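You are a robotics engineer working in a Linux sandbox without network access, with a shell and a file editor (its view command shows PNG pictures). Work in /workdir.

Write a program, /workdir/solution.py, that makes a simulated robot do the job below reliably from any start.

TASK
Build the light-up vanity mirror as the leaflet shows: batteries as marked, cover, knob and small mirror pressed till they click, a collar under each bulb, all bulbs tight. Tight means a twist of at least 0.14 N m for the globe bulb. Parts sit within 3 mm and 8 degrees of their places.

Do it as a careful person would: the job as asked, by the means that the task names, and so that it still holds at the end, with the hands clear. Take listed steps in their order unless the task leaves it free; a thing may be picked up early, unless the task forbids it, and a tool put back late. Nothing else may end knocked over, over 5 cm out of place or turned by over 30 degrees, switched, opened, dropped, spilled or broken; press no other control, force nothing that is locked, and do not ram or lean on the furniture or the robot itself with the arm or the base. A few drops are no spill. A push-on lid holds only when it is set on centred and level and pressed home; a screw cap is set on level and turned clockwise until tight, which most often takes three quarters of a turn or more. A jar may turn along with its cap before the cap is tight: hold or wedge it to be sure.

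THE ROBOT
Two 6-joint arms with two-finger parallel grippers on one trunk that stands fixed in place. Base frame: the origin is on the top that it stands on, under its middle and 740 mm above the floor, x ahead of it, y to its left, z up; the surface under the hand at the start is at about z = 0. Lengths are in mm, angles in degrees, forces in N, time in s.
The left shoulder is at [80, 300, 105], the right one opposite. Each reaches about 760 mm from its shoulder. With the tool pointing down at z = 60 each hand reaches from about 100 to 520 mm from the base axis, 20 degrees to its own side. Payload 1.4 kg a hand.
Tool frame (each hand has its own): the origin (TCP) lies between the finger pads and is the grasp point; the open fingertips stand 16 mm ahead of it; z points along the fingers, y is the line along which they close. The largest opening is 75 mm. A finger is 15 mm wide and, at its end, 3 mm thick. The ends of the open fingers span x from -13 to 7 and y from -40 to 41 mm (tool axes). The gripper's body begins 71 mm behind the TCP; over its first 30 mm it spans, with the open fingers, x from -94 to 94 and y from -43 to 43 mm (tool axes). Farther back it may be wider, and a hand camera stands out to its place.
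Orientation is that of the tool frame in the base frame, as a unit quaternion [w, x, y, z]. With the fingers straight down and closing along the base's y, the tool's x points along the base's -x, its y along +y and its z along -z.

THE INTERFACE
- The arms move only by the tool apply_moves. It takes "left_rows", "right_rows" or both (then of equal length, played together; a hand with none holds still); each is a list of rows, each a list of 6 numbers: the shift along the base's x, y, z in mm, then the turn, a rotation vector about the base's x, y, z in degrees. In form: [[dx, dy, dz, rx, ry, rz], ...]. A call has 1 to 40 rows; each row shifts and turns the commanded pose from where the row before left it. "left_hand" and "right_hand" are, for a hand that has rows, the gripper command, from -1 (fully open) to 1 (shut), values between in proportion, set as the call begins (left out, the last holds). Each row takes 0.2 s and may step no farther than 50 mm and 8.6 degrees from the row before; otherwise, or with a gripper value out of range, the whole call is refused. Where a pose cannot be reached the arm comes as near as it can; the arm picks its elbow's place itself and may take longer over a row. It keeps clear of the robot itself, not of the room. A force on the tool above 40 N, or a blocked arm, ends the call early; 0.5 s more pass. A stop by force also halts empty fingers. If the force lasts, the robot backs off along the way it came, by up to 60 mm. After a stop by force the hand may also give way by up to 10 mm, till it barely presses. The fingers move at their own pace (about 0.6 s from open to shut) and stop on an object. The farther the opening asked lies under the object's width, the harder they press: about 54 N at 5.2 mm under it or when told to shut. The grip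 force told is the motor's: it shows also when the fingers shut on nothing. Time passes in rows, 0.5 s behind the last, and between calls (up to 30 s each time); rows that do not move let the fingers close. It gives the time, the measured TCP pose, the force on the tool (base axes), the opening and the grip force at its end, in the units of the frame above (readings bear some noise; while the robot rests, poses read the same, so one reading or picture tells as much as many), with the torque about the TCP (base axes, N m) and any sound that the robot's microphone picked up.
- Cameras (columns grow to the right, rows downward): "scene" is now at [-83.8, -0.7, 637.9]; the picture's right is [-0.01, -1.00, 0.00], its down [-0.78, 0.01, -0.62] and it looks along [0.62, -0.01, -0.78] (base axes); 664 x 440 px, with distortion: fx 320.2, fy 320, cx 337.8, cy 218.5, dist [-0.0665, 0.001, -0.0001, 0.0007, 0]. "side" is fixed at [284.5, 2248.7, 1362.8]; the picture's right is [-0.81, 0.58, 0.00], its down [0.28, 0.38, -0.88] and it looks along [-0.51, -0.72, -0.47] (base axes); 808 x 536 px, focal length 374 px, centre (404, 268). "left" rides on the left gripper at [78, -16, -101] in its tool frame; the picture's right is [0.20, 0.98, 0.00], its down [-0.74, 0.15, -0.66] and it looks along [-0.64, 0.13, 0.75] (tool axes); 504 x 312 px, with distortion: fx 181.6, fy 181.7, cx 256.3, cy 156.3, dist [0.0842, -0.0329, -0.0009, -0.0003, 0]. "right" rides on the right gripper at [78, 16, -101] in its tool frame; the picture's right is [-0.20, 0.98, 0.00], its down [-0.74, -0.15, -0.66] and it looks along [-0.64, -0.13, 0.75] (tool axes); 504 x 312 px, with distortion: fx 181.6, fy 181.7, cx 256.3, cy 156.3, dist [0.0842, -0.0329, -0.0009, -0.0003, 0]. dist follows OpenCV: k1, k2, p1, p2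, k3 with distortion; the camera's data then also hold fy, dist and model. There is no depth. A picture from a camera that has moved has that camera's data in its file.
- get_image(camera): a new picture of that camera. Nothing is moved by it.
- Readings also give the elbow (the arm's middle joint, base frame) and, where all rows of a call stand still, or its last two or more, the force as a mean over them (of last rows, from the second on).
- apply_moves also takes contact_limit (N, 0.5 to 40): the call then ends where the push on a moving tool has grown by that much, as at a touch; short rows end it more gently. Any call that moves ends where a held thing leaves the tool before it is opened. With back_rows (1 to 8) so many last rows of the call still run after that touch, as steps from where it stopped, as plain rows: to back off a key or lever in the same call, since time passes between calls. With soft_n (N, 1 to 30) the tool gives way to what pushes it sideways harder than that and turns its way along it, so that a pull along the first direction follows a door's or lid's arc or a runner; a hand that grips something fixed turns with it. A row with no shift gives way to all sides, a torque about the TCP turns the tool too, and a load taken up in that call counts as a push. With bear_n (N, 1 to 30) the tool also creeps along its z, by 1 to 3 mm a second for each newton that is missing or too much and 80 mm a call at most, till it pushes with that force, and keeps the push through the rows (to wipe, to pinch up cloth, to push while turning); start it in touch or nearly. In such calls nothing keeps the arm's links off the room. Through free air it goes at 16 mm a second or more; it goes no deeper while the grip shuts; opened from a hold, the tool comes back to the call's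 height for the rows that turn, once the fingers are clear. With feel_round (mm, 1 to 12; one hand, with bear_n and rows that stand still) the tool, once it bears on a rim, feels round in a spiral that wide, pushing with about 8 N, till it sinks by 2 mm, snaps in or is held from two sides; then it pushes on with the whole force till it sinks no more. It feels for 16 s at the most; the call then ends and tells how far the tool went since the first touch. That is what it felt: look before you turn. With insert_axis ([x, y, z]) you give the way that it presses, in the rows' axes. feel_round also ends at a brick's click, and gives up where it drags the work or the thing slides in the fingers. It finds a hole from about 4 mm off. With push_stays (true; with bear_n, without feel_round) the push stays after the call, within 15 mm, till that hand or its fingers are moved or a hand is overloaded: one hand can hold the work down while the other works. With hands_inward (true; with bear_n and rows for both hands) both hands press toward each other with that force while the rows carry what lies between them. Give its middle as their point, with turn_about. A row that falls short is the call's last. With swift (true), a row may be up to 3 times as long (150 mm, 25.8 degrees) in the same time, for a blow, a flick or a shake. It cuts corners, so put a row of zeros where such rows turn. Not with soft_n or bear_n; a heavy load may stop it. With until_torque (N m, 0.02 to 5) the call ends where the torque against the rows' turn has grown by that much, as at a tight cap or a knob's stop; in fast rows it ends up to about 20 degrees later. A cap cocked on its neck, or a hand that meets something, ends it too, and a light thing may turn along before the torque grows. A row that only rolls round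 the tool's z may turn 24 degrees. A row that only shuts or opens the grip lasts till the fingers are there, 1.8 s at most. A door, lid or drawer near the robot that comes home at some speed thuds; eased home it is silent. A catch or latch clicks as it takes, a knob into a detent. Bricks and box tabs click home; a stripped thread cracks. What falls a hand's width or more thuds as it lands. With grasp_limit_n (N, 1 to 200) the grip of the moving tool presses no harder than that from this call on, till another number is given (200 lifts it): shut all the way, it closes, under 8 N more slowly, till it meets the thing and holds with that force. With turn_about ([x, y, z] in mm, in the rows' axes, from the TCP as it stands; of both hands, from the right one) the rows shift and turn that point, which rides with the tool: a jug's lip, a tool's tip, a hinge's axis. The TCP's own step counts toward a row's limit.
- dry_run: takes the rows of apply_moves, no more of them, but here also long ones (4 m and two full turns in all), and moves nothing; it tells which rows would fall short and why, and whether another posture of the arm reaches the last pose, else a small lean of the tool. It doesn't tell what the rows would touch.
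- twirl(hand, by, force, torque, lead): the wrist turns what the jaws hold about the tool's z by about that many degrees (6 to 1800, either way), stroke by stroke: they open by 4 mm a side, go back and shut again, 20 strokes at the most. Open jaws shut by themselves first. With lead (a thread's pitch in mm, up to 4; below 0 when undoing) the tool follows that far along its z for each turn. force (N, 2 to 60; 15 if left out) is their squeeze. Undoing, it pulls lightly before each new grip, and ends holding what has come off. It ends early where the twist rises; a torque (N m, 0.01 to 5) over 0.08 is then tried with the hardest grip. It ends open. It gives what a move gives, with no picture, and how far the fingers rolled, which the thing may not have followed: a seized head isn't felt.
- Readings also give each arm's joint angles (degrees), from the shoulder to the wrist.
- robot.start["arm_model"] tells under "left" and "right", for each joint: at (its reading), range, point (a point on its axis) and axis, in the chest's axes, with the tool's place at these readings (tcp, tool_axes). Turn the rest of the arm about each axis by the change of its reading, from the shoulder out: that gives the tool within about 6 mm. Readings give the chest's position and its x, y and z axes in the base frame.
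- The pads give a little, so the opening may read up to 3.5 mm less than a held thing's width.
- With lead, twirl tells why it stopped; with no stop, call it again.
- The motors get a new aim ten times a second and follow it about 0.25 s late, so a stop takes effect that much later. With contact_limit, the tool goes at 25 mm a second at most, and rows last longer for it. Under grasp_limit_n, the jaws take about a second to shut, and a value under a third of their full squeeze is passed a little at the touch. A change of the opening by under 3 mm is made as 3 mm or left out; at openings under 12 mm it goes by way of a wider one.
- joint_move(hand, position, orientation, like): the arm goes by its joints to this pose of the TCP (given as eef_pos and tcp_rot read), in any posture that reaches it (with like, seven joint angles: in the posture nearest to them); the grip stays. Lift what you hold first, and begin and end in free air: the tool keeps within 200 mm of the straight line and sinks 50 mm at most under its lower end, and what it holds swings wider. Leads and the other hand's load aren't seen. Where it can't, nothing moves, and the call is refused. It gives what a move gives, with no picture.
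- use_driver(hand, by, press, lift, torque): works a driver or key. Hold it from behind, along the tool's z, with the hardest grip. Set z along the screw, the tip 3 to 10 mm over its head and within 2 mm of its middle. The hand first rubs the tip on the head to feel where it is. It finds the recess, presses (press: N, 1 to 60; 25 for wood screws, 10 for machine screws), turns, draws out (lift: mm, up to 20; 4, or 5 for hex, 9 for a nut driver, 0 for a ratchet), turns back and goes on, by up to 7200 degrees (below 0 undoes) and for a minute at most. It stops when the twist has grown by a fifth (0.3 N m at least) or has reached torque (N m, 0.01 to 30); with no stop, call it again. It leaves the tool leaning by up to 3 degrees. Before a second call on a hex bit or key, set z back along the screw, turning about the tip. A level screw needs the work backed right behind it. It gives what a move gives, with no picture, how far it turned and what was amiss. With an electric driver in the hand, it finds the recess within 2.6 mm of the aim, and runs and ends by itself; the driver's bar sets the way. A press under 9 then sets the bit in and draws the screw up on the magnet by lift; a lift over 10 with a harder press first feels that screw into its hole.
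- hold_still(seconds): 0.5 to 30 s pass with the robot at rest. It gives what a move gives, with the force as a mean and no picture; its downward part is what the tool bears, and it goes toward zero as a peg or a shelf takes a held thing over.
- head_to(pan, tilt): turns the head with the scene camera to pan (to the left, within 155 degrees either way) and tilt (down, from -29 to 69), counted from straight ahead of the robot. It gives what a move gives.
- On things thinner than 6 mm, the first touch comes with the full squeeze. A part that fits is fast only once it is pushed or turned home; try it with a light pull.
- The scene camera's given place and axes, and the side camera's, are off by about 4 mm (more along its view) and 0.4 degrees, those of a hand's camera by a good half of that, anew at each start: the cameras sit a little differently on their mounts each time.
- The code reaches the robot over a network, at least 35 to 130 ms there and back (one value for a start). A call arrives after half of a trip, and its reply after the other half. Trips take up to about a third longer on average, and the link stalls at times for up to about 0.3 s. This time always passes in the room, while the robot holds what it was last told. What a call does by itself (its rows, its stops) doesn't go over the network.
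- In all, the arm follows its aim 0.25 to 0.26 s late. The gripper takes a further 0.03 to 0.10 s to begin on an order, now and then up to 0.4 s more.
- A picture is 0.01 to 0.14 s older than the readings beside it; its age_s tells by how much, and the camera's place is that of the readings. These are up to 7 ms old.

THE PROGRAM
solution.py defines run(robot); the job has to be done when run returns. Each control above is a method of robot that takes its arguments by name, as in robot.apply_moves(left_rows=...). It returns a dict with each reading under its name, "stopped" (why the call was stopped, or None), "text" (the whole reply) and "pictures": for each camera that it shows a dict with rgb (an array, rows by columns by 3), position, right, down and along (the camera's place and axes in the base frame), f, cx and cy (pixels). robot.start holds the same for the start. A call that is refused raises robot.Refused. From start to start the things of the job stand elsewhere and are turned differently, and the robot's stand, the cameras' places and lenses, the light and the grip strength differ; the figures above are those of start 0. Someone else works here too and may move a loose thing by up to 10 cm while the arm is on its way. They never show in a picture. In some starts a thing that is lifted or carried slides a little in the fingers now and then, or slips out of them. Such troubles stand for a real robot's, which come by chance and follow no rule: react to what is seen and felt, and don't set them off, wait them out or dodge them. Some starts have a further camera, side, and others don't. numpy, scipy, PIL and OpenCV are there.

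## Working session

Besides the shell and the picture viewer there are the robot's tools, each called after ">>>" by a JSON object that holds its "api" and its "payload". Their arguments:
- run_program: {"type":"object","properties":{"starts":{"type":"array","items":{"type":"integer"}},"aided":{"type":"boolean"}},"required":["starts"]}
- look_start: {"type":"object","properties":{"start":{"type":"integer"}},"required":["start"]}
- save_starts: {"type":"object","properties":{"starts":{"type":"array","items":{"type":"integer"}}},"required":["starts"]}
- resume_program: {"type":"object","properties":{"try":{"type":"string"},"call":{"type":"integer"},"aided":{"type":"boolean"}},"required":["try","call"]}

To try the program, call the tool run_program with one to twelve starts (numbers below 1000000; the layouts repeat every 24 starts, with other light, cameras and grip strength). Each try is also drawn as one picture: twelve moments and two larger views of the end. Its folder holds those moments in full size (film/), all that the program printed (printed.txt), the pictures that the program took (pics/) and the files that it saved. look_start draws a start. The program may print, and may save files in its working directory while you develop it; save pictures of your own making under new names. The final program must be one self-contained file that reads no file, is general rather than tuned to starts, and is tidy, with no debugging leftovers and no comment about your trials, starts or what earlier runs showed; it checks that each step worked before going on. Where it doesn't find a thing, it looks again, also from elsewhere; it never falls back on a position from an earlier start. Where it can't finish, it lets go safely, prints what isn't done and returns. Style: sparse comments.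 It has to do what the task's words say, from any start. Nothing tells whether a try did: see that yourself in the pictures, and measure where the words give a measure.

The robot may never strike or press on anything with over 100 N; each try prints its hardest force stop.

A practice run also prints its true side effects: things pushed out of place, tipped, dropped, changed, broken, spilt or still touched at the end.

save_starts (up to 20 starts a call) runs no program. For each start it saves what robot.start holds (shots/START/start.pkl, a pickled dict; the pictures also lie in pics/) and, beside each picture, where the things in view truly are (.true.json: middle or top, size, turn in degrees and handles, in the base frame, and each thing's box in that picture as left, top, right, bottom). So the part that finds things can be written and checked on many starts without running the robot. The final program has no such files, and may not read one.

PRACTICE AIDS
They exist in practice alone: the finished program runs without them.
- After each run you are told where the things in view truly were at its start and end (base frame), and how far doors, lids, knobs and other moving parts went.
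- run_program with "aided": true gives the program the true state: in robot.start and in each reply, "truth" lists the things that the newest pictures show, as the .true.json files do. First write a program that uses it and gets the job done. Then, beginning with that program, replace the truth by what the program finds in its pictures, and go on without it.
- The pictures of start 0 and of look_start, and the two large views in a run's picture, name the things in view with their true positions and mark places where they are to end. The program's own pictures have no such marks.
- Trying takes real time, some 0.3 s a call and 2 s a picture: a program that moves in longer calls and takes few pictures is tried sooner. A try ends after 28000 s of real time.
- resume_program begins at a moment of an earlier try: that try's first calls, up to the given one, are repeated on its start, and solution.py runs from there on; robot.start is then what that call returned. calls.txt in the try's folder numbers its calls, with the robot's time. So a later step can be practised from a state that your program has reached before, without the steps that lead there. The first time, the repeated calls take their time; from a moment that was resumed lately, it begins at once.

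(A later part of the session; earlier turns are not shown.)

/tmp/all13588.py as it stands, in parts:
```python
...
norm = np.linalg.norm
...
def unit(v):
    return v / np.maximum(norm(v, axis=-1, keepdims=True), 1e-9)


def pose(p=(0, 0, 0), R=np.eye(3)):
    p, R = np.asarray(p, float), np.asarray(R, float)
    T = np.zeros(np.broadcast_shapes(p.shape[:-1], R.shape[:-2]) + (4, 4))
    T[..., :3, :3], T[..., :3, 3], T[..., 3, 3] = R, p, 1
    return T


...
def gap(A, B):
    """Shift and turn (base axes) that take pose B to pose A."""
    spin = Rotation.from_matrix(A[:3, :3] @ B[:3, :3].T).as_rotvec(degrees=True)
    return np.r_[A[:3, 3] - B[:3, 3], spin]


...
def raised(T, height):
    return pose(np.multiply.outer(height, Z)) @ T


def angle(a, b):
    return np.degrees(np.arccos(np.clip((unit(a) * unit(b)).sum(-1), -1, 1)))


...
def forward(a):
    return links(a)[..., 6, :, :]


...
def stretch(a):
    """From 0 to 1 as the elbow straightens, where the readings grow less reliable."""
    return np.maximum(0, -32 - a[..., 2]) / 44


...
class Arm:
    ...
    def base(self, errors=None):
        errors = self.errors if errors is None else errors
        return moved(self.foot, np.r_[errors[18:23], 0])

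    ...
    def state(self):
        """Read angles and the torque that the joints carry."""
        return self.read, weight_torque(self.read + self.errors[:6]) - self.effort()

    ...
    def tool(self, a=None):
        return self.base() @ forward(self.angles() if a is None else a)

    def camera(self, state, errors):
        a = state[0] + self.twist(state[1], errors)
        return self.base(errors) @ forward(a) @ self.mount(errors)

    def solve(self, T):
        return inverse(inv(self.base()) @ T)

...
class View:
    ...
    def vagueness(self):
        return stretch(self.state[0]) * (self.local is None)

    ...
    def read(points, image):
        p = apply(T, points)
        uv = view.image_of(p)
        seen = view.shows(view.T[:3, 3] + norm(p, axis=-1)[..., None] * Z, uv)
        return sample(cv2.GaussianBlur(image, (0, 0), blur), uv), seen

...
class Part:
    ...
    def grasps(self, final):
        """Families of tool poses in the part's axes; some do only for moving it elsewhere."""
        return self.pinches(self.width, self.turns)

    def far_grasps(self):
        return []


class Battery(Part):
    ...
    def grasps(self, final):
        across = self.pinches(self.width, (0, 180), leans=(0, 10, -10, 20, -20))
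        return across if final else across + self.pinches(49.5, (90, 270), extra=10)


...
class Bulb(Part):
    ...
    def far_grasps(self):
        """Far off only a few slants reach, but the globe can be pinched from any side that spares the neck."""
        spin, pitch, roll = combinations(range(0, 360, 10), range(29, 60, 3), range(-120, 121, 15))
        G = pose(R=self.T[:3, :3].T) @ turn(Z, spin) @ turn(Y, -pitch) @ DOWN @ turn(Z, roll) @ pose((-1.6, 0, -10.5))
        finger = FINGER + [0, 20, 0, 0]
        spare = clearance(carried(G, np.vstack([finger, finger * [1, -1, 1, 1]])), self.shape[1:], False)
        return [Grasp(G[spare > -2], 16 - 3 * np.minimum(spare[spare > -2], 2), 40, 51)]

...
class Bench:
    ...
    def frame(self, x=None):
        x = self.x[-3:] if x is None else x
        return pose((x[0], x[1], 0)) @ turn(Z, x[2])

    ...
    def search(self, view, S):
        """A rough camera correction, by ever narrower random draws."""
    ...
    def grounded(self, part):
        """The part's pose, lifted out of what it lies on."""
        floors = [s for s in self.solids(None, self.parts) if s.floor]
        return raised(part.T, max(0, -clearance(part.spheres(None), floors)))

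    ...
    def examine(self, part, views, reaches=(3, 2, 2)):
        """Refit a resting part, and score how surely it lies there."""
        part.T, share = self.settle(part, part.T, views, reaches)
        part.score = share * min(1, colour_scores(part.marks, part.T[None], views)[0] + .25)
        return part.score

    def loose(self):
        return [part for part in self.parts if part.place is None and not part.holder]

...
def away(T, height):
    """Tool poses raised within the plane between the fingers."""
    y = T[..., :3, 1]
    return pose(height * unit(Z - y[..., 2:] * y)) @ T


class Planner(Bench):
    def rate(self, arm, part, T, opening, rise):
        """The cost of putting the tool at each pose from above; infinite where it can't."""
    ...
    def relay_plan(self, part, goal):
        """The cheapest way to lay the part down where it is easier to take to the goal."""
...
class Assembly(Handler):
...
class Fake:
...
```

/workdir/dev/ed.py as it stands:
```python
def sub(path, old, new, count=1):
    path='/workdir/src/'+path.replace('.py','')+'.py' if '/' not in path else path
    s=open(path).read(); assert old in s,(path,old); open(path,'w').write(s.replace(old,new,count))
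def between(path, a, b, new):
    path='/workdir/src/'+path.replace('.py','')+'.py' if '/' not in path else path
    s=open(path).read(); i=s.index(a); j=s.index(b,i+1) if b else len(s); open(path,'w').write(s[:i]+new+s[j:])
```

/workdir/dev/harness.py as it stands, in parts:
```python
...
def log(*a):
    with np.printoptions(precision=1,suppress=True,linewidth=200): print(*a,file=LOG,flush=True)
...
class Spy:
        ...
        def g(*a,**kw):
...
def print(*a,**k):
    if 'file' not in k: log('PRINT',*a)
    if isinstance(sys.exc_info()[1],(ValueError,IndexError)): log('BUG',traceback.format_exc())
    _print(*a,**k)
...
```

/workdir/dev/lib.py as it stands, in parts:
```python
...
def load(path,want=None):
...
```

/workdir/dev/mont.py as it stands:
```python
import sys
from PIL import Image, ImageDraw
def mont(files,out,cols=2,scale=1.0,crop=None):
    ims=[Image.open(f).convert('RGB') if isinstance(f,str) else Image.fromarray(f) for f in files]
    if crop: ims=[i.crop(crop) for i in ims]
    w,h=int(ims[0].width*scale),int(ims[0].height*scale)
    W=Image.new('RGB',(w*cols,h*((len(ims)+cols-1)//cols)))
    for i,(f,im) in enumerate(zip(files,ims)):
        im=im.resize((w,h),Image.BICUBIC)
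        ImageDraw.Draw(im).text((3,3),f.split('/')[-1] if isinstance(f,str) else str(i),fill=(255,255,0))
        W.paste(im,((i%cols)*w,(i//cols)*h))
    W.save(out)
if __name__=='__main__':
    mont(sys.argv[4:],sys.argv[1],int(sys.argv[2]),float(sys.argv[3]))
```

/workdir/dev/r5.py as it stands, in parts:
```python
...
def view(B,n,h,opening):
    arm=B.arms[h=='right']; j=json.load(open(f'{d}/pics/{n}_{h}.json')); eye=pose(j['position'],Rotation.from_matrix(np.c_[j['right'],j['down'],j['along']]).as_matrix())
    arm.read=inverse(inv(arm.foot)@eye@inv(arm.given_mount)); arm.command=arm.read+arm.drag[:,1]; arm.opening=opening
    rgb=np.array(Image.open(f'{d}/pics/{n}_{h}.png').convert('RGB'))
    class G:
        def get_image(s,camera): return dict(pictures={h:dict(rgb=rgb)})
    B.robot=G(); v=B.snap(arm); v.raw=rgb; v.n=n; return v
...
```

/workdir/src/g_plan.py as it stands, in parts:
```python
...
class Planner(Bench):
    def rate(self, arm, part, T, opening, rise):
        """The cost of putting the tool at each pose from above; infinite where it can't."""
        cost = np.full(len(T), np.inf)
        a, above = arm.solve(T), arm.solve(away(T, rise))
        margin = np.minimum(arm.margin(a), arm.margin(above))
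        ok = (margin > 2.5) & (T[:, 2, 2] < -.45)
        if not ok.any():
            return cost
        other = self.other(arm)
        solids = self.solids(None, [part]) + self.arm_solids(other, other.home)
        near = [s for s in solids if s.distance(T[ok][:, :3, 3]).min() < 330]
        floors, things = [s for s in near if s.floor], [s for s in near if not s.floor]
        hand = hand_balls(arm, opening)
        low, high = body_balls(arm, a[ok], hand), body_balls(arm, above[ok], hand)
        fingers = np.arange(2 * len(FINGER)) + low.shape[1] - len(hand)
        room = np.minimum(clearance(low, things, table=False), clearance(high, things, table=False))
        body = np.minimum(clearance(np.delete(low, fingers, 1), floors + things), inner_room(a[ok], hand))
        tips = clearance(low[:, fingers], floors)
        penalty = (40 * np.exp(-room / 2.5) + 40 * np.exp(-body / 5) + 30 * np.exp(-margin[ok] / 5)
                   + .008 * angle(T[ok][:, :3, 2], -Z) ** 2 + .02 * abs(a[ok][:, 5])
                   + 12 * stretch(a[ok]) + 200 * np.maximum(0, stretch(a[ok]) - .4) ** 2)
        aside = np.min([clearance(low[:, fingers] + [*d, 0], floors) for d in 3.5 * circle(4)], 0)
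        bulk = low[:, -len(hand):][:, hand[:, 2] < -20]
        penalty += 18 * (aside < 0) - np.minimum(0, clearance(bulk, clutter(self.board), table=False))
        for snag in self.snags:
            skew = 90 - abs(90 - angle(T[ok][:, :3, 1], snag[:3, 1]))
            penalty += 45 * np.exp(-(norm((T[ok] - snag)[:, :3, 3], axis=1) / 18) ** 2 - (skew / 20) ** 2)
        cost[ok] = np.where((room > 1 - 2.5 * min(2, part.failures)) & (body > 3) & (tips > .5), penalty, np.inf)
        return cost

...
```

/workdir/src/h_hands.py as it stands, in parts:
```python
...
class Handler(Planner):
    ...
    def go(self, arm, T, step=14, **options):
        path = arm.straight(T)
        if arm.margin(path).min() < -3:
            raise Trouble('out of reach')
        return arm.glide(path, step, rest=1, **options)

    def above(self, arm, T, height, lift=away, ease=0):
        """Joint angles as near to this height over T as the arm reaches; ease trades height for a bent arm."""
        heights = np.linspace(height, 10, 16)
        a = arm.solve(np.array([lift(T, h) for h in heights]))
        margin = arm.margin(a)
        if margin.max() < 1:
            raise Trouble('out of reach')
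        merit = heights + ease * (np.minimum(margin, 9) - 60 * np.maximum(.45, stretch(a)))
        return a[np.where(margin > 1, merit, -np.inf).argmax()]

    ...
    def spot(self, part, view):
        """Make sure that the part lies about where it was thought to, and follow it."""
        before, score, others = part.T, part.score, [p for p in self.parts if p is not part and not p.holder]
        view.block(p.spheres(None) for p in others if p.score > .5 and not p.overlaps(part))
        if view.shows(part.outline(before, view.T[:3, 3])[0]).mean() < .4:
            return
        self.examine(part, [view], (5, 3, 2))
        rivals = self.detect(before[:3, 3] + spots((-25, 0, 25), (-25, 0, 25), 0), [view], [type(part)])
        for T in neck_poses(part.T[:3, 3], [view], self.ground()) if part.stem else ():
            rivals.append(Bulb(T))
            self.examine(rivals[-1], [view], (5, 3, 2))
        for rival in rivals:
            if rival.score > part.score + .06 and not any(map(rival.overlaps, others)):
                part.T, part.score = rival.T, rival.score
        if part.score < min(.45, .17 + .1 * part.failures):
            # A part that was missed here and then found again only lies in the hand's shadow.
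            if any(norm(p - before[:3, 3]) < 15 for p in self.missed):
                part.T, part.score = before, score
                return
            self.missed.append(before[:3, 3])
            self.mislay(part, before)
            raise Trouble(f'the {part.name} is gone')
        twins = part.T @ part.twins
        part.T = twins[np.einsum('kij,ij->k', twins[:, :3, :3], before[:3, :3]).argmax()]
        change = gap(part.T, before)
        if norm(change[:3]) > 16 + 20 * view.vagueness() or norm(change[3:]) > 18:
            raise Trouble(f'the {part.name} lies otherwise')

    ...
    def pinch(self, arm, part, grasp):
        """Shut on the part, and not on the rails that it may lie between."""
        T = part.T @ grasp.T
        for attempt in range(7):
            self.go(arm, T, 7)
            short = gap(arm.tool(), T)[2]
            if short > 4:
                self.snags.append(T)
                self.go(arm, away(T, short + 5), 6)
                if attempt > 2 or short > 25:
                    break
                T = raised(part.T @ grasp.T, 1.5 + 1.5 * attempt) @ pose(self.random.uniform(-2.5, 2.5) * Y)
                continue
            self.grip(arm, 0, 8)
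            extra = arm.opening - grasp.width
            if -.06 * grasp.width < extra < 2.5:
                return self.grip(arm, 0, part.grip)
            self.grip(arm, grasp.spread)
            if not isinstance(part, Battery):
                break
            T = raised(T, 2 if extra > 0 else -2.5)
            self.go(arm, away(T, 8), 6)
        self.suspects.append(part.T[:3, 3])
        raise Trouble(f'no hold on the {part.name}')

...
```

```bash
cd /workdir; cat dev/lib.py | head -40; ls runs/046_start47/pics | head -8; cat runs/046_start47/pics/146_left.json; sed -n 140,150p runs/046_start47/calls.txt | cut -c1-300; tail -12 dev/harness.py | cut -c1-250
```

```text
import sys,time,pickle,glob,os
os.chdir('/workdir'); sys.path.insert(0,'dev')
_f=f'/tmp/all{os.getpid()}.py'; open(_f,'w').write(''.join(open(f).read() for f in sorted(glob.glob(os.environ.get("SRC","src")+"/[a-z]_*.py"))+['dev/fake.py']).replace('~keep','np.logical_not(keep)')); exec(compile(open(_f).read(),_f,'exec'))
np.set_printoptions(precision=2,suppress=True,linewidth=220)
from mont import mont
from PIL import Image
import types
sys.modules['kit']=_m=types.ModuleType('kit'); _m.__dict__.update({c.__name__:c for c in (Battery,Cover,Knob,Mirror,Collar,Bulb,Arm,Seat,Grasp)})
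def load(path,want=None):
    if not path.startswith('runs'): path='runs/%03d_start%s'%(int(path.split('/')[0]),path.split('/')[1])
    D=pickle.load(open(path+'/log.pkl','rb')); seed=int(path.split('start')[-1]); R=Fake(seed); B=Assembly(R)
    B.x[:]=D['x'];B.P=D['P'];B.board=D['board']; V={}; B.surveyed=True
    for a,w,l,m in zip(B.arms,D['white'],D['lens'],D['mount']): a.white,a.lens,a.given_mount=w,l,m
    fs=sorted((f for f in glob.glob(path+'/pics/*.png') if not os.path.basename(f).startswith('000_')),key=lambda f:int(os.path.basename(f).split('_')[0]))
    fs=fs[len(fs)-len(D['views']):] if len(fs)>=len(D['views']) else fs
    for d,f in zip(D['views'],fs):
        if want and not want(d): continue
        rgb=np.array(Image.open(f).convert('RGB'))
        a=B.arms[d['h']=='right']; v=View(a,rgb,d['T']); v.raw=rgb; v.depth=cv2.imdecode(d['depth'],-1).astype(np.float32); v.file=f
        for k in ('state','opening','local','quality','truth','n','fits','held','mount'): setattr(v,k,d[k])
        v.frame=d.get('frame'); v.extra=d.get('extra'); V[v.n]=v
    B.W=B.board@inv(R.F); B.F=R.F
    return D,B,V
def draw(v,pts=(),scale=1,mask=False,crop=None,text=''):
    im=v.raw.copy()
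    if mask: im[v.depth<1000,2]=160
    im=cv2.resize(im,None,fx=scale,fy=scale,interpolation=cv2.INTER_CUBIC)
    for P,c in pts:
        for u in (v.project(P) if P.shape[-1]==3 else P).reshape(-1,2): cv2.circle(im,tuple((((u+.5)*scale-.5)*8).astype(int)),6,c,-1,cv2.LINE_AA,3)
    if crop is not None:
        u=(v.project(np.array(crop[0]))+.5)*scale; h=crop[1]; im=cv2.getRectSubPix(im,(2*h,2*h),(float(round(u[0]))+.5,float(round(u[1]))+.5))
    if text: cv2.putText(im,text,(2,im.shape[0]-4),0,.4,(255,255,0))
    return im
NAMES={'globe bulb':'Bulb','dimmer knob':'Knob','battery':'Battery','magnifying mirror':'Mirror','battery cover':'Cover','bulb collar':'Collar'}
def centre(p,T=None):
    T=p.T if T is None else T
    return apply(T,[(0,0,-13 if isinstance(p,Bulb) else 0)])[0]
def marks_of(v,p,T=None):
    P,t,o=p.outline(p.T if T is None else T,v.T[:3,3]); f,nn,st,shown=v.edges(P,t,o,'tones',0,2); r=((f-v.project(P))*nn).sum(1); g=st>.022
    return [(P[g&(abs(r)<.7)],(0,255,0)),(P[g&(abs(r)>=.7)],(0,120,255)),(P[shown&~g],(255,0,0))]
000_left.json
000_left.png
000_right.json
000_right.png
000_scene.json
000_scene.png
000_side.json
000_side.png
{"position": [184.0, 692.4, 163.2], "right": [0.4637, 0.8848, 0.0478], "down": [0.705, -0.4011, 0.5848], "along": [0.5365, -0.2375, -0.8097], "f": 181.6, "cx": 256.3, "cy": 156.3, "fy": 181.7, "dist": [0.0842, -0.0329, -0.0009, -0.0003, 0], "model": "radial", "age_s": 0.115}140 315.6 s apply_moves
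141 322.3 s joint_move
142 327.8 s apply_moves
143 329.1 s apply_moves
144 329.2 s get_image
145 331.7 s apply_moves
146 331.8 s get_image
147 333.1 s apply_moves
148 335.1 s apply_moves
149 336.0 s joint_move
150 336.8 s joint_move
        pickle.dump(robot.start,open('start.pkl','wb')); super().__init__(robot)
for _c in (Battery,Cover,Knob,Mirror,Collar,Bulb,Arm,Seat,Grasp): _c.__module__='kit'
import types, sys
sys.modules['kit']=_m=types.ModuleType('kit'); _m.__dict__.update({c.__name__:c for c in (Battery,Cover,Knob,Mirror,Collar,Bulb,Arm,Seat,Grasp)})
TROUBLES=0; MAXT=5; RESUME=None; ONLY=None; _run=run
def run(robot):
    t=time.time()
    try: _run(Spy(robot))
    except Exception: log(traceback.format_exc()); _print(traceback.format_exc()[-400:])
    B=JOB; log('END call',B.robot.n,'clock',B.robot.clock,'real %.0f'%(time.time()-t),'cpu %.0f'%time.process_time(),'MB',resource.getrusage(0).ru_maxrss//1024)
    out=OUT+[pack(v) for v in VIEWS[len(OUT):]]; pickle.dump(HOVER,open('hover.pkl','wb'))
    pickle.dump(dict(views=out,x=B.x,P=B.P,board=B.board,white=[a.white for a in B.arms],lens=[a.lens for a in B.arms],mount=[a.given_mount for a in B.arms]),open('log.pkl','wb'))
```

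```bash
cd /workdir; cat > dev/q1.py <<'E'
exec(open('dev/lib.py').read())
import json
for run in sys.argv[1:]:
    D,B,V=load(run,lambda d:d['state'][0][2]<-38)
    for n,v in V.items():
        j=json.load(open(v.file[:-3]+'json')); a=v.arm
        E=pose(j['position'],Rotation.from_matrix(np.c_[j['right'],j['down'],j['along']]).as_matrix())
        M=a.foot@forward(v.state[0])@a.given_mount
        s=''
        if v.local is not None: s='| reg %s %s'%(gap(v.frame@v.local,a.camera(v.state,a.errors)).round(1),v.quality[:2])
        print(run,n,v.state[0].round(0),'given-model',gap(E,M).round(1),'tq',v.state[1].round(1),s)
E
python dev/q1.py 46/47 44/95 46/71
```

```text
46/47 86 [ 42.  46. -43.  84.   3. 110.] given-model [ 0.1  0.2  0.2 -0.1 -0.  -0.1] tq [-0.4 10.   5.9 -0.1 -0.  -0.1] | reg [-1.4 -3.7 -0.9  0.   0.1 -0.2] (np.float64(85.0), np.float64(100.0))
46/47 88 [ 43.  49. -46.  84.   0. 112.] given-model [-0.3  0.2 -0.1 -0.1 -0.   0. ] tq [-0.6 10.7  5.3 -0.1  0.1 -0.1] | reg [-2.1 -5.  -1.1  0.1 -0.  -0.1] (np.float64(54.0), np.float64(68.0))
46/47 97 [ 43.  49. -48.  85.  -0. 112.] given-model [-0.2  0.5 -0.  -0.1 -0.  -0. ] tq [ 0.2 10.6  5.7 -0.5 -0.   0. ] | reg [-1.4 -5.5 -1.7  0.1  0.  -0.3] (np.float64(68.0), np.float64(81.0))
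46/47 133 [ 55.  52. -40.  37.  -5. -41.] given-model [ 0.3 -0.7 -0.3  0.1  0.1  0.1] tq [ 0.2 13.5  7.   1.   0.1  0. ] 
46/47 144 [  61.   49.  -41.   44.    9. -104.] given-model [ 0.1 -0.4 -0.  -0.1  0.2  0. ] tq [ 0.3 12.   5.9  1.  -0.1  0.1] 
46/47 146 [  63.   61.  -53.   44.    8. -104.] given-model [ 0.4 -0.1  0.5 -0.   0.2  0.1] tq [-0.3 12.6  6.4  0.9 -0.  -0. ] 
46/47 182 [ 54.  56. -51.  31.   9.  50.] given-model [-0.6 -0.6 -0.4  0.   0.  -0.2] tq [ 0.4 12.1  7.2  1.3 -0.1 -0.1] 
46/47 184 [ 57.  60. -49.  25.   6.  52.] given-model [-0.3 -0.2 -0.5  0.1  0.  -0.1] tq [-0.3 12.4  7.2  1.3 -0.  -0.1] 
46/47 204 [ 59.  62. -61.  35.  -2.  45.] given-model [-0.3 -0.2 -0.6  0.1 -0.  -0.1] tq [ 0.3 13.   6.4  1.3 -0.  -0. ] 
46/47 244 [ 54.  56. -52.  32.   9.  50.] given-model [-0.3 -0.6 -0.3  0.  -0.  -0.1] tq [-0.3 13.2  5.8  1.4 -0.1 -0. ] 
46/47 279 [ 43.  47. -54.  84.  27. -61.] given-model [ 0.3 -0.4 -0.1  0.1  0.2 -0.1] tq [-0.3 10.4  5.9 -0.1 -0.2  0.1] | reg [-2.5 -9.1 -2.2 -0.1  0.4 -0.6] (np.float64(73.0), np.float64(96.0))
46/47 281 [ 44.  48. -53.  83.  26. -60.] given-model [ 0.2 -0.1  0.2  0.1  0.1 -0. ] tq [-0.2 10.5  5.4  0.2 -0.2 -0. ] | reg [-1.8 -8.5 -1.5 -0.   0.3 -0.6] (np.float64(71.0), np.float64(92.0))
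46/47 283 [ 44.  45. -42.  75.  27. -61.] given-model [ 0.6 -0.3 -0.1  0.1  0.1 -0.1] tq [-0.3 13.1  5.2  0.3 -0.2  0.1] | reg [-1.5 -2.   0.4 -0.1 -0.2 -0.1] (np.float64(70.0), np.float64(87.0))
46/47 285 [ 51.  44. -40.  74. -21.  78.] given-model [-0.3  0.2 -0.3 -0.1 -0.  -0. ] tq [-0.  10.5  5.8  0.2  0.3 -0.1] 
46/47 290 [ 51.  44. -40.  74. -21.  78.] given-model [-0.5  0.2 -0.1 -0.1 -0.  -0. ] tq [-0.5 11.1  5.4  0.2  0.2 -0.1] 
46/47 295 [ 50.  44. -39.  73. -21.  78.] given-model [-0.6  0.2 -0.3 -0.1 -0.  -0.1] tq [-0.6 10.7  5.6  0.2  0.2 -0.1] 
46/47 300 [ 50.  44. -39.  73. -21.  78.] given-model [-0.3  0.1 -0.1 -0.  -0.  -0.1] tq [-0.5 11.   5.3  0.2  0.2 -0. ] 
46/47 305 [ 51.  44. -38.  73. -21.  78.] given-model [-0.4  0.3 -0.2 -0.  -0.1 -0.1] tq [-0.5 10.6  5.6  0.2  0.2 -0. ] 
44/95 124 [ 38.  45. -39.  81.  14. 107.] given-model [ 0.5 -0.4 -0.4  0.  -0.1  0. ] tq [ 0.1 10.   5.9 -0.1 -0.2  0. ] | reg [-4.4  0.5 -0.6 -0.1  0.1  0.3] (np.float64(126.00000000000001), np.float64(160.0))
44/95 155 [  57.   63.  -59.   49.   29. -104.] given-model [ 0.2 -1.2 -0.4 -0.1 -0.1 -0. ] tq [ 0.4 12.5  6.4  0.8 -0.3  0.1] 
44/95 176 [ 64.  56. -54.  33.   9. -22.] given-model [-0.3 -1.  -0.4 -0.1 -0.   0. ] tq [-0.3 12.1  7.1  1.3 -0.1 -0.1] 
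44/95 194 [  62.   51.  -44.   44.    3. -110.] given-model [-0.1 -1.3 -0.5 -0.1 -0.  -0. ] tq [ 0.2 12.   5.6  1.1 -0.   0.1] 
44/95 196 [  63.   63.  -56.   47.    5. -111.] given-model [-0.1 -1.  -0.5 -0.1 -0.1 -0.1] tq [-0.5 12.4  6.8  0.9 -0.   0.6] 
44/95 227 [ 55.  61. -63.  50.  -9.   2.] given-model [-0.4 -0.6 -0.3 -0.   0.   0.1] tq [-0.1 12.8  5.7  1.1  0.1  0. ] 
44/95 236 [ 55.  65. -64.  39.  10.  46.] given-model [-0.5 -0.6  0.1 -0.  -0.   0. ] tq [-0.3 14.1  7.   1.1 -0.   0. ] 
44/95 252 [ 54.  59. -61.  42.   7.  50.] given-model [-0.5 -0.5 -0.1 -0.   0.   0. ] tq [ 0.4 12.9  5.6  1.3 -0.1 -0.1] 
44/95 262 [ 60.  53. -53.  52. -14. -27.] given-model [-0.7 -0.4 -0.5 -0.1  0.   0. ] tq [ 0.3 12.1  5.3  1.1  0.2 -0. ] 
44/95 264 [ 58.  58. -50.  43. -12. -31.] given-model [-0.6 -0.6 -0.6 -0.1  0.   0. ] tq [ 0.4 13.1  5.5  1.1  0.1  0.1] 
44/95 269 [ 57.  65. -66.  52. -12. -32.] given-model [-0.7 -0.7 -0.4 -0.1  0.  -0. ] tq [ 0.4 12.8  6.7  0.9  0.1 -0. ] 
44/95 306 [ 43.  48. -56.  84.  27. -61.] given-model [-0.4 -1.2 -0.2 -0.  -0.  -0. ] tq [-0.3 10.8  4.9 -0.2 -0.2  0.1] | reg [-3.9 -8.8 -2.2 -0.1  0.4 -0.5] (np.float64(76.0), np.float64(95.0))
44/95 308 [ 44.  49. -54.  84.  26. -60.] given-model [-0.2 -0.9 -0.3 -0.1 -0.   0. ] tq [-0.2 10.7  4.7  0.2 -0.2 -0. ] | reg [-3.5 -7.6 -1.8 -0.   0.2 -0.4] (np.float64(67.0), np.float64(95.0))
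44/95 310 [ 44.  45. -42.  75.  27. -61.] given-model [-0.2 -0.9 -0.3 -0.   0.   0. ] tq [-0.1 12.6  5.8  0.2 -0.3  0. ] | reg [-2.9 -1.  -0.4  0.1 -0.1  0.1] (np.float64(71.0), np.float64(88.0))
44/95 312 [ 51.  44. -40.  74. -21.  78.] given-model [-0.1 -0.3 -0.3 -0.   0.   0. ] tq [-0.1 10.2  5.9  0.2  0.3 -0.1] | reg [-3.3 -0.9 -0.4  0.  -0.2  0.3] (np.float64(59.0), np.float64(73.0))
44/95 317 [ 50.  44. -39.  73. -20.  78.] given-model [-0.1  0.2 -0.3 -0.  -0.   0. ] tq [-0.5 10.2  6.1  0.1  0.3 -0.1] | reg [-3.4 -0.1 -0.4  0.1 -0.2  0.3] (np.float64(60.99999999999999), np.float64(71.0))
44/95 322 [ 51.  44. -39.  74. -20.  78.] given-model [-0.   0.  -0.3  0.   0.  -0. ] tq [-0.3 10.4  5.7  0.2  0.3 -0.1] | reg [-3.  -0.1 -0.5  0.  -0.2  0.2] (np.float64(58.0), np.float64(74.0))
46/71 89 [ 42.  47. -45.  84.   2. 111.] given-model [ 0.1 -0.7 -0.1  0.1  0.   0. ] tq [-0.3 10.6  5.  -0.2 -0.  -0. ] | reg [-3.9 -3.3 -1.7  0.   0.1  0. ] (np.float64(59.0), np.float64(70.0))
46/71 91 [ 43.  49. -46.  84.   1. 112.] given-model [ 0.1 -0.5 -0.3  0.1  0.  -0. ] tq [-0.3 10.5  4.9 -0.1  0.1 -0. ] 
46/71 100 [ 42.  48. -47.  85.   1. 111.] given-model [ 0.3 -0.8  0.2  0.1  0.1 -0. ] tq [ 0.4 10.3  5.9 -0.5 -0.1  0. ] | reg [-3.1 -4.1 -2.   0.1  0.2 -0.1] (np.float64(74.0), np.float64(87.0))
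46/71 146 [ 55.  51. -40.  35.  -6. -39.] given-model [-0.7 -0.6  0.1  0.  -0.  -0.1] tq [ 0.2 14.1  6.3  1.1  0.1 -0. ] 
46/71 157 [ 54.  60. -62.  41.   9.  49.] given-model [-0.2 -1.  -0.   0.   0.1 -0. ] tq [ 0.5 12.9  6.2  1.2 -0.1 -0.1] 
46/71 177 [ 54.  62. -63.  41.   9.  49.] given-model [-0.4 -0.7 -0.1 -0.   0.  -0. ] tq [ 0.3 12.9  5.6  1.3 -0.1 -0.1] 
46/71 214 [ 43.  47. -55.  84.  27. -61.] given-model [-0.3 -0.7  0.1  0.   0.  -0. ] tq [-0.4 10.5  5.5 -0.1 -0.2  0.1] | reg [-3.7 -9.  -2.  -0.3  0.4 -0.5] (np.float64(73.0), np.float64(92.0))
46/71 216 [ 44.  49. -53.  83.  27. -60.] given-model [-0.2 -0.6  0.1  0.   0.  -0. ] tq [-0.3 11.1  4.7  0.2 -0.2 -0. ] | reg [-2.9 -8.4 -1.5 -0.2  0.3 -0.6] (np.float64(66.0), np.float64(88.0))
46/71 218 [ 44.  45. -42.  75.  27. -61.] given-model [-0.2 -0.4  0.2  0.  -0.   0. ] tq [-0.2 13.1  4.7  0.3 -0.2  0.1] | reg [-2.1 -2.1 -0.5 -0.2 -0.1  0.1] (np.float64(65.0), np.float64(84.0))
46/71 220 [ 51.  46. -43.  78. -21.  83.] given-model [-0.1 -0.5  0.2  0.1  0.  -0. ] tq [-0.2 10.5  5.6  0.1  0.3 -0.1] | reg [-3.4 -3.3 -1.1  0.  -0.2 -0. ] (np.float64(63.0), np.float64(71.0))
46/71 225 [ 51.  47. -46.  79. -22.  83.] given-model [-0.2 -0.7  0.2  0.   0.  -0. ] tq [-0.3 11.2  4.6  0.2  0.2 -0.1] | reg [-4.1 -4.1 -0.9  0.2 -0.2  0. ] (np.float64(54.0), np.float64(71.0))
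46/71 230 [ 51.  48. -46.  79. -22.  83.] given-model [-0.2 -0.4 -0.1 -0.   0.1  0. ] tq [-0.2 11.2  4.8  0.2  0.2 -0.1] | reg [-3.9 -4.2 -1.2  0.1 -0.2 -0. ] (np.float64(57.0), np.float64(71.0))
46/71 235 [ 51.  48. -46.  79. -22.  83.] given-model [-0.2 -0.5  0.1  0.1  0.1 -0. ] tq [-0.2 11.3  4.6  0.2  0.2 -0.1] | reg [-3.6 -4.4 -1.3  0.1 -0.2 -0.1] (np.float64(63.0), np.float64(71.0))
46/71 240 [ 51.  48. -45.  78. -22.  84.] given-model [-0.4 -0.3  0.1  0.1  0.1 -0. ] tq [-0.4 11.   5.7  0.1  0.2 -0. ] | reg [-3.6 -3.8 -1.2  0.  -0.   0.1] (np.float64(52.0), np.float64(69.0))
46/71 245 [ 51.  47. -44.  78. -22.  83.] given-model [-0.2 -0.3  0.3  0.1  0.1 -0. ] tq [-0.4 10.7  5.7  0.1  0.3 -0.2] | reg [-3.  -3.1 -1.2  0.  -0.2 -0.1] (np.float64(57.0), np.float64(70.0))
46/71 250 [ 51.  47. -43.  78. -22.  84.] given-model [-0.2 -0.6 -0.1 -0.   0.  -0. ] tq [-0.3 11.   5.1  0.2  0.3 -0.1] | reg [-2.4 -3.1 -1.5 -0.  -0.  -0. ] (np.float64(56.99999999999999), np.float64(68.0))
46/71 255 [ 51.  47. -43.  77. -22.  84.] given-model [ 0.1 -0.3  0.1  0.1  0.1 -0. ] tq [-0.5 10.9  5.4  0.1  0.2 -0.1] | reg [-2.4 -2.4 -1.   0.1 -0.1 -0.1] (np.float64(59.0), np.float64(70.0))
```

```bash
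cd /workdir; cat > dev/q2.py <<'E'
exec(open('dev/lib.py').read())
for f in sorted(glob.glob('runs/*/log.pkl')):
    try: D=pickle.load(open(f,'rb'))
    except Exception as e: continue
    if 'mount' not in D or len(D['x'])!=61: continue
    seed=int(f.split('start')[-1].split('/')[0])
    vs=[d for d in D['views'] if d['state'][0][2]<-44 and d['local'] is not None and d.get('frame') is not None]
    if not vs: continue
    B=Assembly(Fake(seed%24)); B.x[:]=D['x']
    for a,m in zip(B.arms,D['mount']): a.given_mount=m
    out=[]
    for d in vs:
        a=B.arms[d['h']=='right']; M=a.camera(d['state'],a.errors); g=gap(d['frame']@d['local'],M)
        out.append('%s%.0f:%.1f'%(d['h'][0],d['state'][0][2],g[:3]@unit((M-a.foot)[:3,3]*[1,1,0])))
    print(f.split('/')[1],'L',seed%24,' '.join(out[:14]))
E
python dev/q2.py; grep -h SHORT runs/0[2-4]*/log.txt | python -c "
import sys,re
for l in sys.stdin:
    m=re.search(r' a \[(.*)\]',l)
    if m and float(m.group(1).split()[2])<-25: print(l[:230].rstrip())
" | tail -60
```

```text
028_start13 L 13 l-45:-0.5 l-67:0.5 l-55:0.2 l-55:0.1 l-58:-0.2
028_start17 L 17 r-49:3.6 r-57:3.5
028_start21 L 21 r-45:0.0 r-49:-0.4
028_start8 L 8 l-46:-2.9 r-46:-0.1
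028_start9 L 9 r-61:0.9 r-51:0.1 r-60:-1.1 r-51:0.0 r-47:-0.3 r-57:-1.3 r-58:-0.8 r-49:0.2
029_start17 L 17 r-49:2.8 r-48:1.6 r-49:-0.3
029_start3 L 3 r-51:-0.3 r-47:-0.1 r-67:-0.5
029_start32 L 8 r-58:-4.3 r-44:4.0
030_start13 L 13 l-45:-0.7 r-49:0.1 l-44:1.5 l-49:0.2 l-47:0.9 l-46:0.3 r-59:-0.2
030_start23 L 23 r-47:-6.6 r-47:-0.1 l-56:-8.1 l-48:2.2 l-44:-3.7 l-49:2.2 l-44:3.2 l-46:1.3 l-48:-2.0 l-57:-5.0
032_start23 L 23 l-53:-3.3 l-53:-3.2 l-61:-4.2 l-61:-8.9 l-60:-2.8 l-60:-3.1 l-51:0.3 l-51:0.1 l-61:-4.6 l-62:-5.1
034_start11 L 11 l-50:-3.0
034_start18 L 18 l-50:-1.6 l-46:-1.3 l-57:-2.3 l-57:-0.0
035_start54 L 6 l-60:-1.3 l-45:-0.6 l-53:-1.2 l-47:5.8
036_start60 L 12 r-45:1.5
036_start62 L 14 r-54:-1.2
036_start63 L 15 r-52:-2.8 r-57:-4.5 r-47:-1.2 l-47:-1.0 r-46:-2.2
043_start95 L 23 l-56:-6.6
044_start75 L 3 l-60:0.9
044_start95 L 23 l-56:-7.8 l-54:-6.8
045_start47 L 23 l-44:-3.4
045_start95 L 23 l-55:-5.6 l-53:-6.2 l-45:-4.0 l-44:-3.9
046_start47 L 23 l-46:-5.3 l-48:-5.3 l-54:-6.9 l-53:-6.1
046_start71 L 23 l-45:-5.0 l-47:-5.2 l-55:-7.9 l-53:-7.0 l-46:-5.6 l-46:-5.6 l-46:-5.7 l-45:-5.1
  SHORT 177 [ 0.9  4.3 10.2] tool [ 401.5  891.    48.  -178.9  131.9] tips z 36.3 F [-2.5, -3.5, 0.7] lead [-0.4  1.3  0.1  1.2  0.4 -0.7] a [ 58.8  69.3 -64.9  34.    2.9  54.8]
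  SHORT 179 [3.  4.4 8.2] tool [ 403.6  891.    47.5 -178.9  131.9] tips z 35.8 F [1.9, 2.3, 1.0] lead [ 0.4  0.5  1.1 -0.2 -0.5  0.3] a [ 59.   70.2 -66.5  34.6   2.6  54.7]
  SHORT 181 [1.2 0.7 3.3] tool [ 402.5  885.8   43.2 -178.4  133. ] tips z 31.2 F [-2.1, -4.5, -0.2] lead [ 0.4  1.4 -1.1  0.1 -0.6  0.3] a [ 58.8  68.5 -62.8  33.7   2.8  54.6]
  SHORT 159 [-1.8  2.7  5.3] tool [397.7 883.5  41.4 -30.2 135.5] tips z 29.9 F [-2.6, -6.3, 0.8] lead [-0.2  1.2 -0.1  0.3  0.   0.1] a [ 66.1  59.8 -42.2  24.4  -0.5 -76.8]
  SHORT 161 [-1.2  3.3  5.1] tool [398.8 885.1  43.8 -30.1 135.2] tips z 32.4 F [-0.3, -0.2, 0.2] lead [-0.1  1.2 -0.4  0.9  0.1 -0.1] a [ 66.1  60.1 -43.1  24.6  -0.4 -77.1]
  SHORT 163 [-0.   2.   5.9] tool [400.  883.8  46.1 -30.5 135.2] tips z 34.7 F [-2.8, -6.0, -0.8] lead [ 0.2  1.3 -0.4  0.8 -0.3  0.4] a [ 66.2  60.  -43.4  25.1  -0.7 -76.6]
  SHORT 165 [-0.   0.3  5.3] tool [399.  880.3  44.9 -30.4 135.4] tips z 33.5 F [-2.2, -5.8, 0.3] lead [ 0.3  1.7 -1.1  0.9  0.3 -0.4] a [ 66.1  58.8 -41.   24.1  -0.2 -76.9]
```

```bash
cd /workdir; ls runs/046_start47/*.state runs/046_start71/*.state; cat > dev/q3.py <<'E'
exec(open('dev/lib.py').read())
st=pickle.load(open(sys.argv[1],'rb')); B=Assembly(Fake(23)); R=B.robot; B.__dict__.update(st)
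for a in B.arms: a.robot=R; a.errors=B.x[B.slots[a.name][0]:B.slots[a.name][-1]+1]
F=B.frame(); arm=B.arms[0]; print(arm.errors.round(1))
far=[p for p in B.loose() if isinstance(p,Bulb) and norm((p.T-arm.foot)[:2,3])>600 and p.T[1,3]>0]
B.parts=[]
for seat in B.seats[3:16]:
    p=seat.kind(F@seat.T); p.place=seat.T; p.fast=True; B.parts.append(p)
B.parts+=far
for p in far:
    p.T=B.grounded(p)
    print('globe',p.T[:3,3].round(),'r %.0f'%norm((p.T-arm.base())[:2,3]))
    for k,fam in enumerate(p.grasps(False)+p.far_grasps()):
        T=p.T@fam.T; c=fam.cost+B.rate(arm,p,T,fam.spread,30); a=arm.solve(T); b=arm.solve(away(T,30))
        ok=np.flatnonzero(np.isfinite(c))
        for i in list(ok[np.argsort(c[ok])][:4])+list(ok[np.argsort(-a[ok,2])][:3]):
            print('  fam',k,len(ok),'cost %.0f tilt %.0f  ytilt %.0f J3 %.0f hover %.0f'%(c[i],angle(T[i,:3,2],-Z),abs(90-angle(T[i,:3,1],Z)),a[i,2],b[i,2]),a[i].round())
    plan=B.relay_plan(p,F@B.seats[16].T); T=p.T@plan.grasp.T
    print('  relay',plan.cost,plan.grasp.cost,angle(T[:3,2],-Z),arm.solve(T),plan.goal[:3,3])
E
python dev/q3.py runs/046_start47/122.state;python dev/q3.py runs/046_start71/135.state
```

```text
runs/046_start47/122.state
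runs/046_start47/335.state
runs/046_start47/73.state
runs/046_start47/97.state
runs/046_start71/100.state
runs/046_start71/135.state
runs/046_start71/300.state
runs/046_start71/76.state
[-1.7  0.7  0.4  1.9 -2.1 -9.   0.1  0.   0.   0.2  0.2  0.2  0.2  0.2  0.1  0.1  0.2  0.1  6.7  5.4  0.5 -0.  -1.4 -0.4  3.   3.4 -0.1 -0.3 -0.2]
globe [472. 761.  29.] r 610
  fam 4 102 cost 24 tilt 38  ytilt 26 J3 -35 hover -36 [ 51.  54. -35.  34.   0. -43.]
  fam 4 102 cost 24 tilt 38  ytilt 32 J3 -36 hover -35 [ 54.  55. -36.  35.  -7. -49.]
  fam 4 102 cost 25 tilt 41  ytilt 28 J3 -28 hover -28 [ 51.  51. -28.  27.   0. -43.]
  fam 4 102 cost 27 tilt 35  ytilt 24 J3 -44 hover -46 [ 51.  58. -44.  42.   0. -43.]
  fam 4 102 cost 33 tilt 50  ytilt 33 J3 -11 hover -10 [ 51.  44. -11.   7.  -0. -43.]
  fam 4 102 cost 65 tilt 50  ytilt 33 J3 -12 hover -9 [ 51.  45. -12.  13. -22.  67.]
  fam 4 102 cost 54 tilt 50  ytilt 23 J3 -12 hover -13 [ 48.  45. -12.   9.  10. -37.]
  relay 66.15345102519224 24.16414074274682 38.00000000000001 [ 51.19  53.74 -34.97  34.09   0.13 -43.39] [ 96.25 593.99  20.  ]
globe [403. 884.  29.] r 669
  fam 1 1 cost 37 tilt 47  ytilt 30 J3 -53 hover -52 [ 57.  66. -53.  32.   2.  44.]
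  fam 1 1 cost 37 tilt 47  ytilt 30 J3 -53 hover -52 [ 57.  66. -53.  32.   2.  44.]
  fam 3 1 cost 92 tilt 51  ytilt 29 J3 -66 hover -55 [ 68.  73. -66.  46. -36.  76.]
  fam 3 1 cost 92 tilt 51  ytilt 29 J3 -66 hover -55 [ 68.  73. -66.  46. -36.  76.]
  fam 4 34 cost 29 tilt 38  ytilt 32 J3 -50 hover -43 [  66.   65.  -50.   39.   -9. -107.]
  fam 4 34 cost 30 tilt 38  ytilt 32 J3 -41 hover -36 [  64.   61.  -41.   33.   -1. -116.]
  fam 4 34 cost 31 tilt 35  ytilt 30 J3 -50 hover -45 [  64.   65.  -50.   41.   -1. -116.]
  fam 4 34 cost 32 tilt 35  ytilt 34 J3 -54 hover -47 [  62.   66.  -54.   44.    6. -111.]
  fam 4 34 cost 42 tilt 53  ytilt 24 J3 -38 hover -37 [ 61.  59. -38.  19. -16.  44.]
  fam 4 34 cost 33 tilt 50  ytilt 33 J3 -39 hover -36 [ 58.  59. -39.  20.  -6.  51.]
  fam 4 34 cost 34 tilt 50  ytilt 33 J3 -39 hover -35 [ 60.  60. -39.  23. -15.  59.]
  relay 61.96352820837818 29.357328955852086 37.99999999999999 [  65.76   65.44  -50.25   38.55   -8.6  -106.69] [243.69 149.62  28.  ]
[-1.7  0.9  0.5  1.7 -2.1 -9.   0.1  0.   0.   0.2  0.2  0.2  0.2  0.1  0.1  0.1  0.2  0.1  6.9  5.4  1.6  0.  -1.3 -6.7  1.8  2.4 -0.   0.  -0.2]
globe [472. 761.  29.] r 610
  fam 4 105 cost 23 tilt 38  ytilt 26 J3 -35 hover -36 [ 51.  54. -35.  34.   0. -43.]
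  fam 4 105 cost 24 tilt 38  ytilt 32 J3 -36 hover -35 [ 54.  55. -36.  34.  -8. -48.]
  fam 4 105 cost 25 tilt 41  ytilt 28 J3 -28 hover -28 [ 51.  51. -28.  27.  -0. -43.]
  fam 4 105 cost 25 tilt 35  ytilt 24 J3 -44 hover -46 [ 51.  58. -44.  42.   0. -43.]
  fam 4 105 cost 51 tilt 50  ytilt 23 J3 -12 hover -13 [ 48.  45. -12.   9.  10. -37.]
  fam 4 105 cost 61 tilt 50  ytilt 23 J3 -13 hover -14 [ 50.  45. -13.  11. -14.  44.]
  fam 4 105 cost 58 tilt 35  ytilt 30 J3 -15 hover -13 [  52.   46.  -15.   25.   -0. -118.]
  relay 66.18564800582118 23.48576791855659 37.99999999999999 [ 51.26  53.97 -34.96  33.87   0.03 -43.38] [ 98.89 594.02  20.  ]
globe [403. 887.  28.] r 672
  fam 1 1 cost 44 tilt 46  ytilt 31 J3 -57 hover -56 [ 56.  68. -57.  33.   4.  43.]
  fam 1 1 cost 44 tilt 46  ytilt 31 J3 -57 hover -56 [ 56.  68. -57.  33.   4.  43.]
  fam 4 12 cost 32 tilt 35  ytilt 30 J3 -52 hover -47 [  64.   66.  -52.   42.   -1. -116.]
  fam 4 12 cost 38 tilt 50  ytilt 23 J3 -48 hover -48 [ 61.  64. -48.  27. -15.  45.]
  fam 4 12 cost 46 tilt 53  ytilt 24 J3 -39 hover -39 [ 62.  60. -39.  19. -16.  44.]
  fam 4 12 cost 49 tilt 53  ytilt 24 J3 -46 hover -44 [ 64.  63. -46.  26. -25.  53.]
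  fam 4 12 cost 66 tilt 53  ytilt 24 J3 -37 hover -38 [ 59.  59. -37.  16.  -7.  37.]
  fam 4 12 cost 46 tilt 53  ytilt 24 J3 -39 hover -39 [ 62.  60. -39.  19. -16.  44.]
  fam 4 12 cost 51 tilt 50  ytilt 23 J3 -45 hover -47 [ 59.  62. -45.  24.  -6.  37.]
  relay 63.91302518924947 32.35708099579984 34.999999999999986 [  63.73   65.85  -52.19   42.05   -1.17 -116.27] [244.68 149.1   28.  ]
```

```bash
cd /workdir; python - <<'E'
exec(open('/workdir/dev/ed.py').read())
sub('g_plan',"200 * np.maximum(0, stretch(a[ok]) - .4) ** 2","250 * np.maximum(0, stretch(a[ok]) - .2) ** 2")
sub('h_hands',"""            short = gap(arm.tool(), T)[2]
            if short > 4:
""","""            short = gap(arm.tool(), T)[2]
            if 3 < short < 12 and stretch(arm.read) > 0:
                # Far out, the shoulder's friction alone can hold the hand up.
                self.go(arm, raised(T, -short), 4)
                short = gap(arm.tool(), T)[2]
            if short > 4:
""")
sub('h_hands',"""        self.examine(part, [view], (5, 3, 2))
        rivals =""","""        if view.vagueness() > .3:
            self.suspects.append(before[:3, 3])
        self.examine(part, [view], (5, 3, 2))
        rivals =""")
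sub('h_hands',"60 * np.maximum(.45, stretch(a))","60 * np.maximum(.3, stretch(a))")
E
python dev/q3.py runs/046_start47/122.state | grep relay;python dev/q3.py runs/046_start71/135.state | grep relay
(timeout 560 python dev/p1.py "range(0,24,2)" > /tmp/p1a.txt &  timeout 560 python dev/p1.py "range(1,24,2)" > /tmp/p1b.txt; wait); cat /tmp/p1a.txt /tmp/p1b.txt
```

```text
  relay 66.15345102519224 24.16414074274682 38.00000000000001 [ 51.19  53.74 -34.97  34.09   0.13 -43.39] [ 96.25 593.99  20.  ]
  relay 62.17498835906589 30.425043229477723 38.00000000000001 [  63.61   60.57  -40.56   32.68   -1.23 -116.38] [243.69 149.62  28.  ]
  relay 66.18564800582118 23.48576791855659 37.99999999999999 [ 51.26  53.97 -34.96  33.87   0.03 -43.38] [ 98.89 594.02  20.  ]
  relay 79.9845197094321 48.42857551598247 34.999999999999986 [  63.73   65.85  -52.19   42.05   -1.17 -116.27] [244.68 149.1   28.  ]
Still running in the background as job /tmp/bash_jobs.1000/2a38caf041a4 (pid 13977).
```

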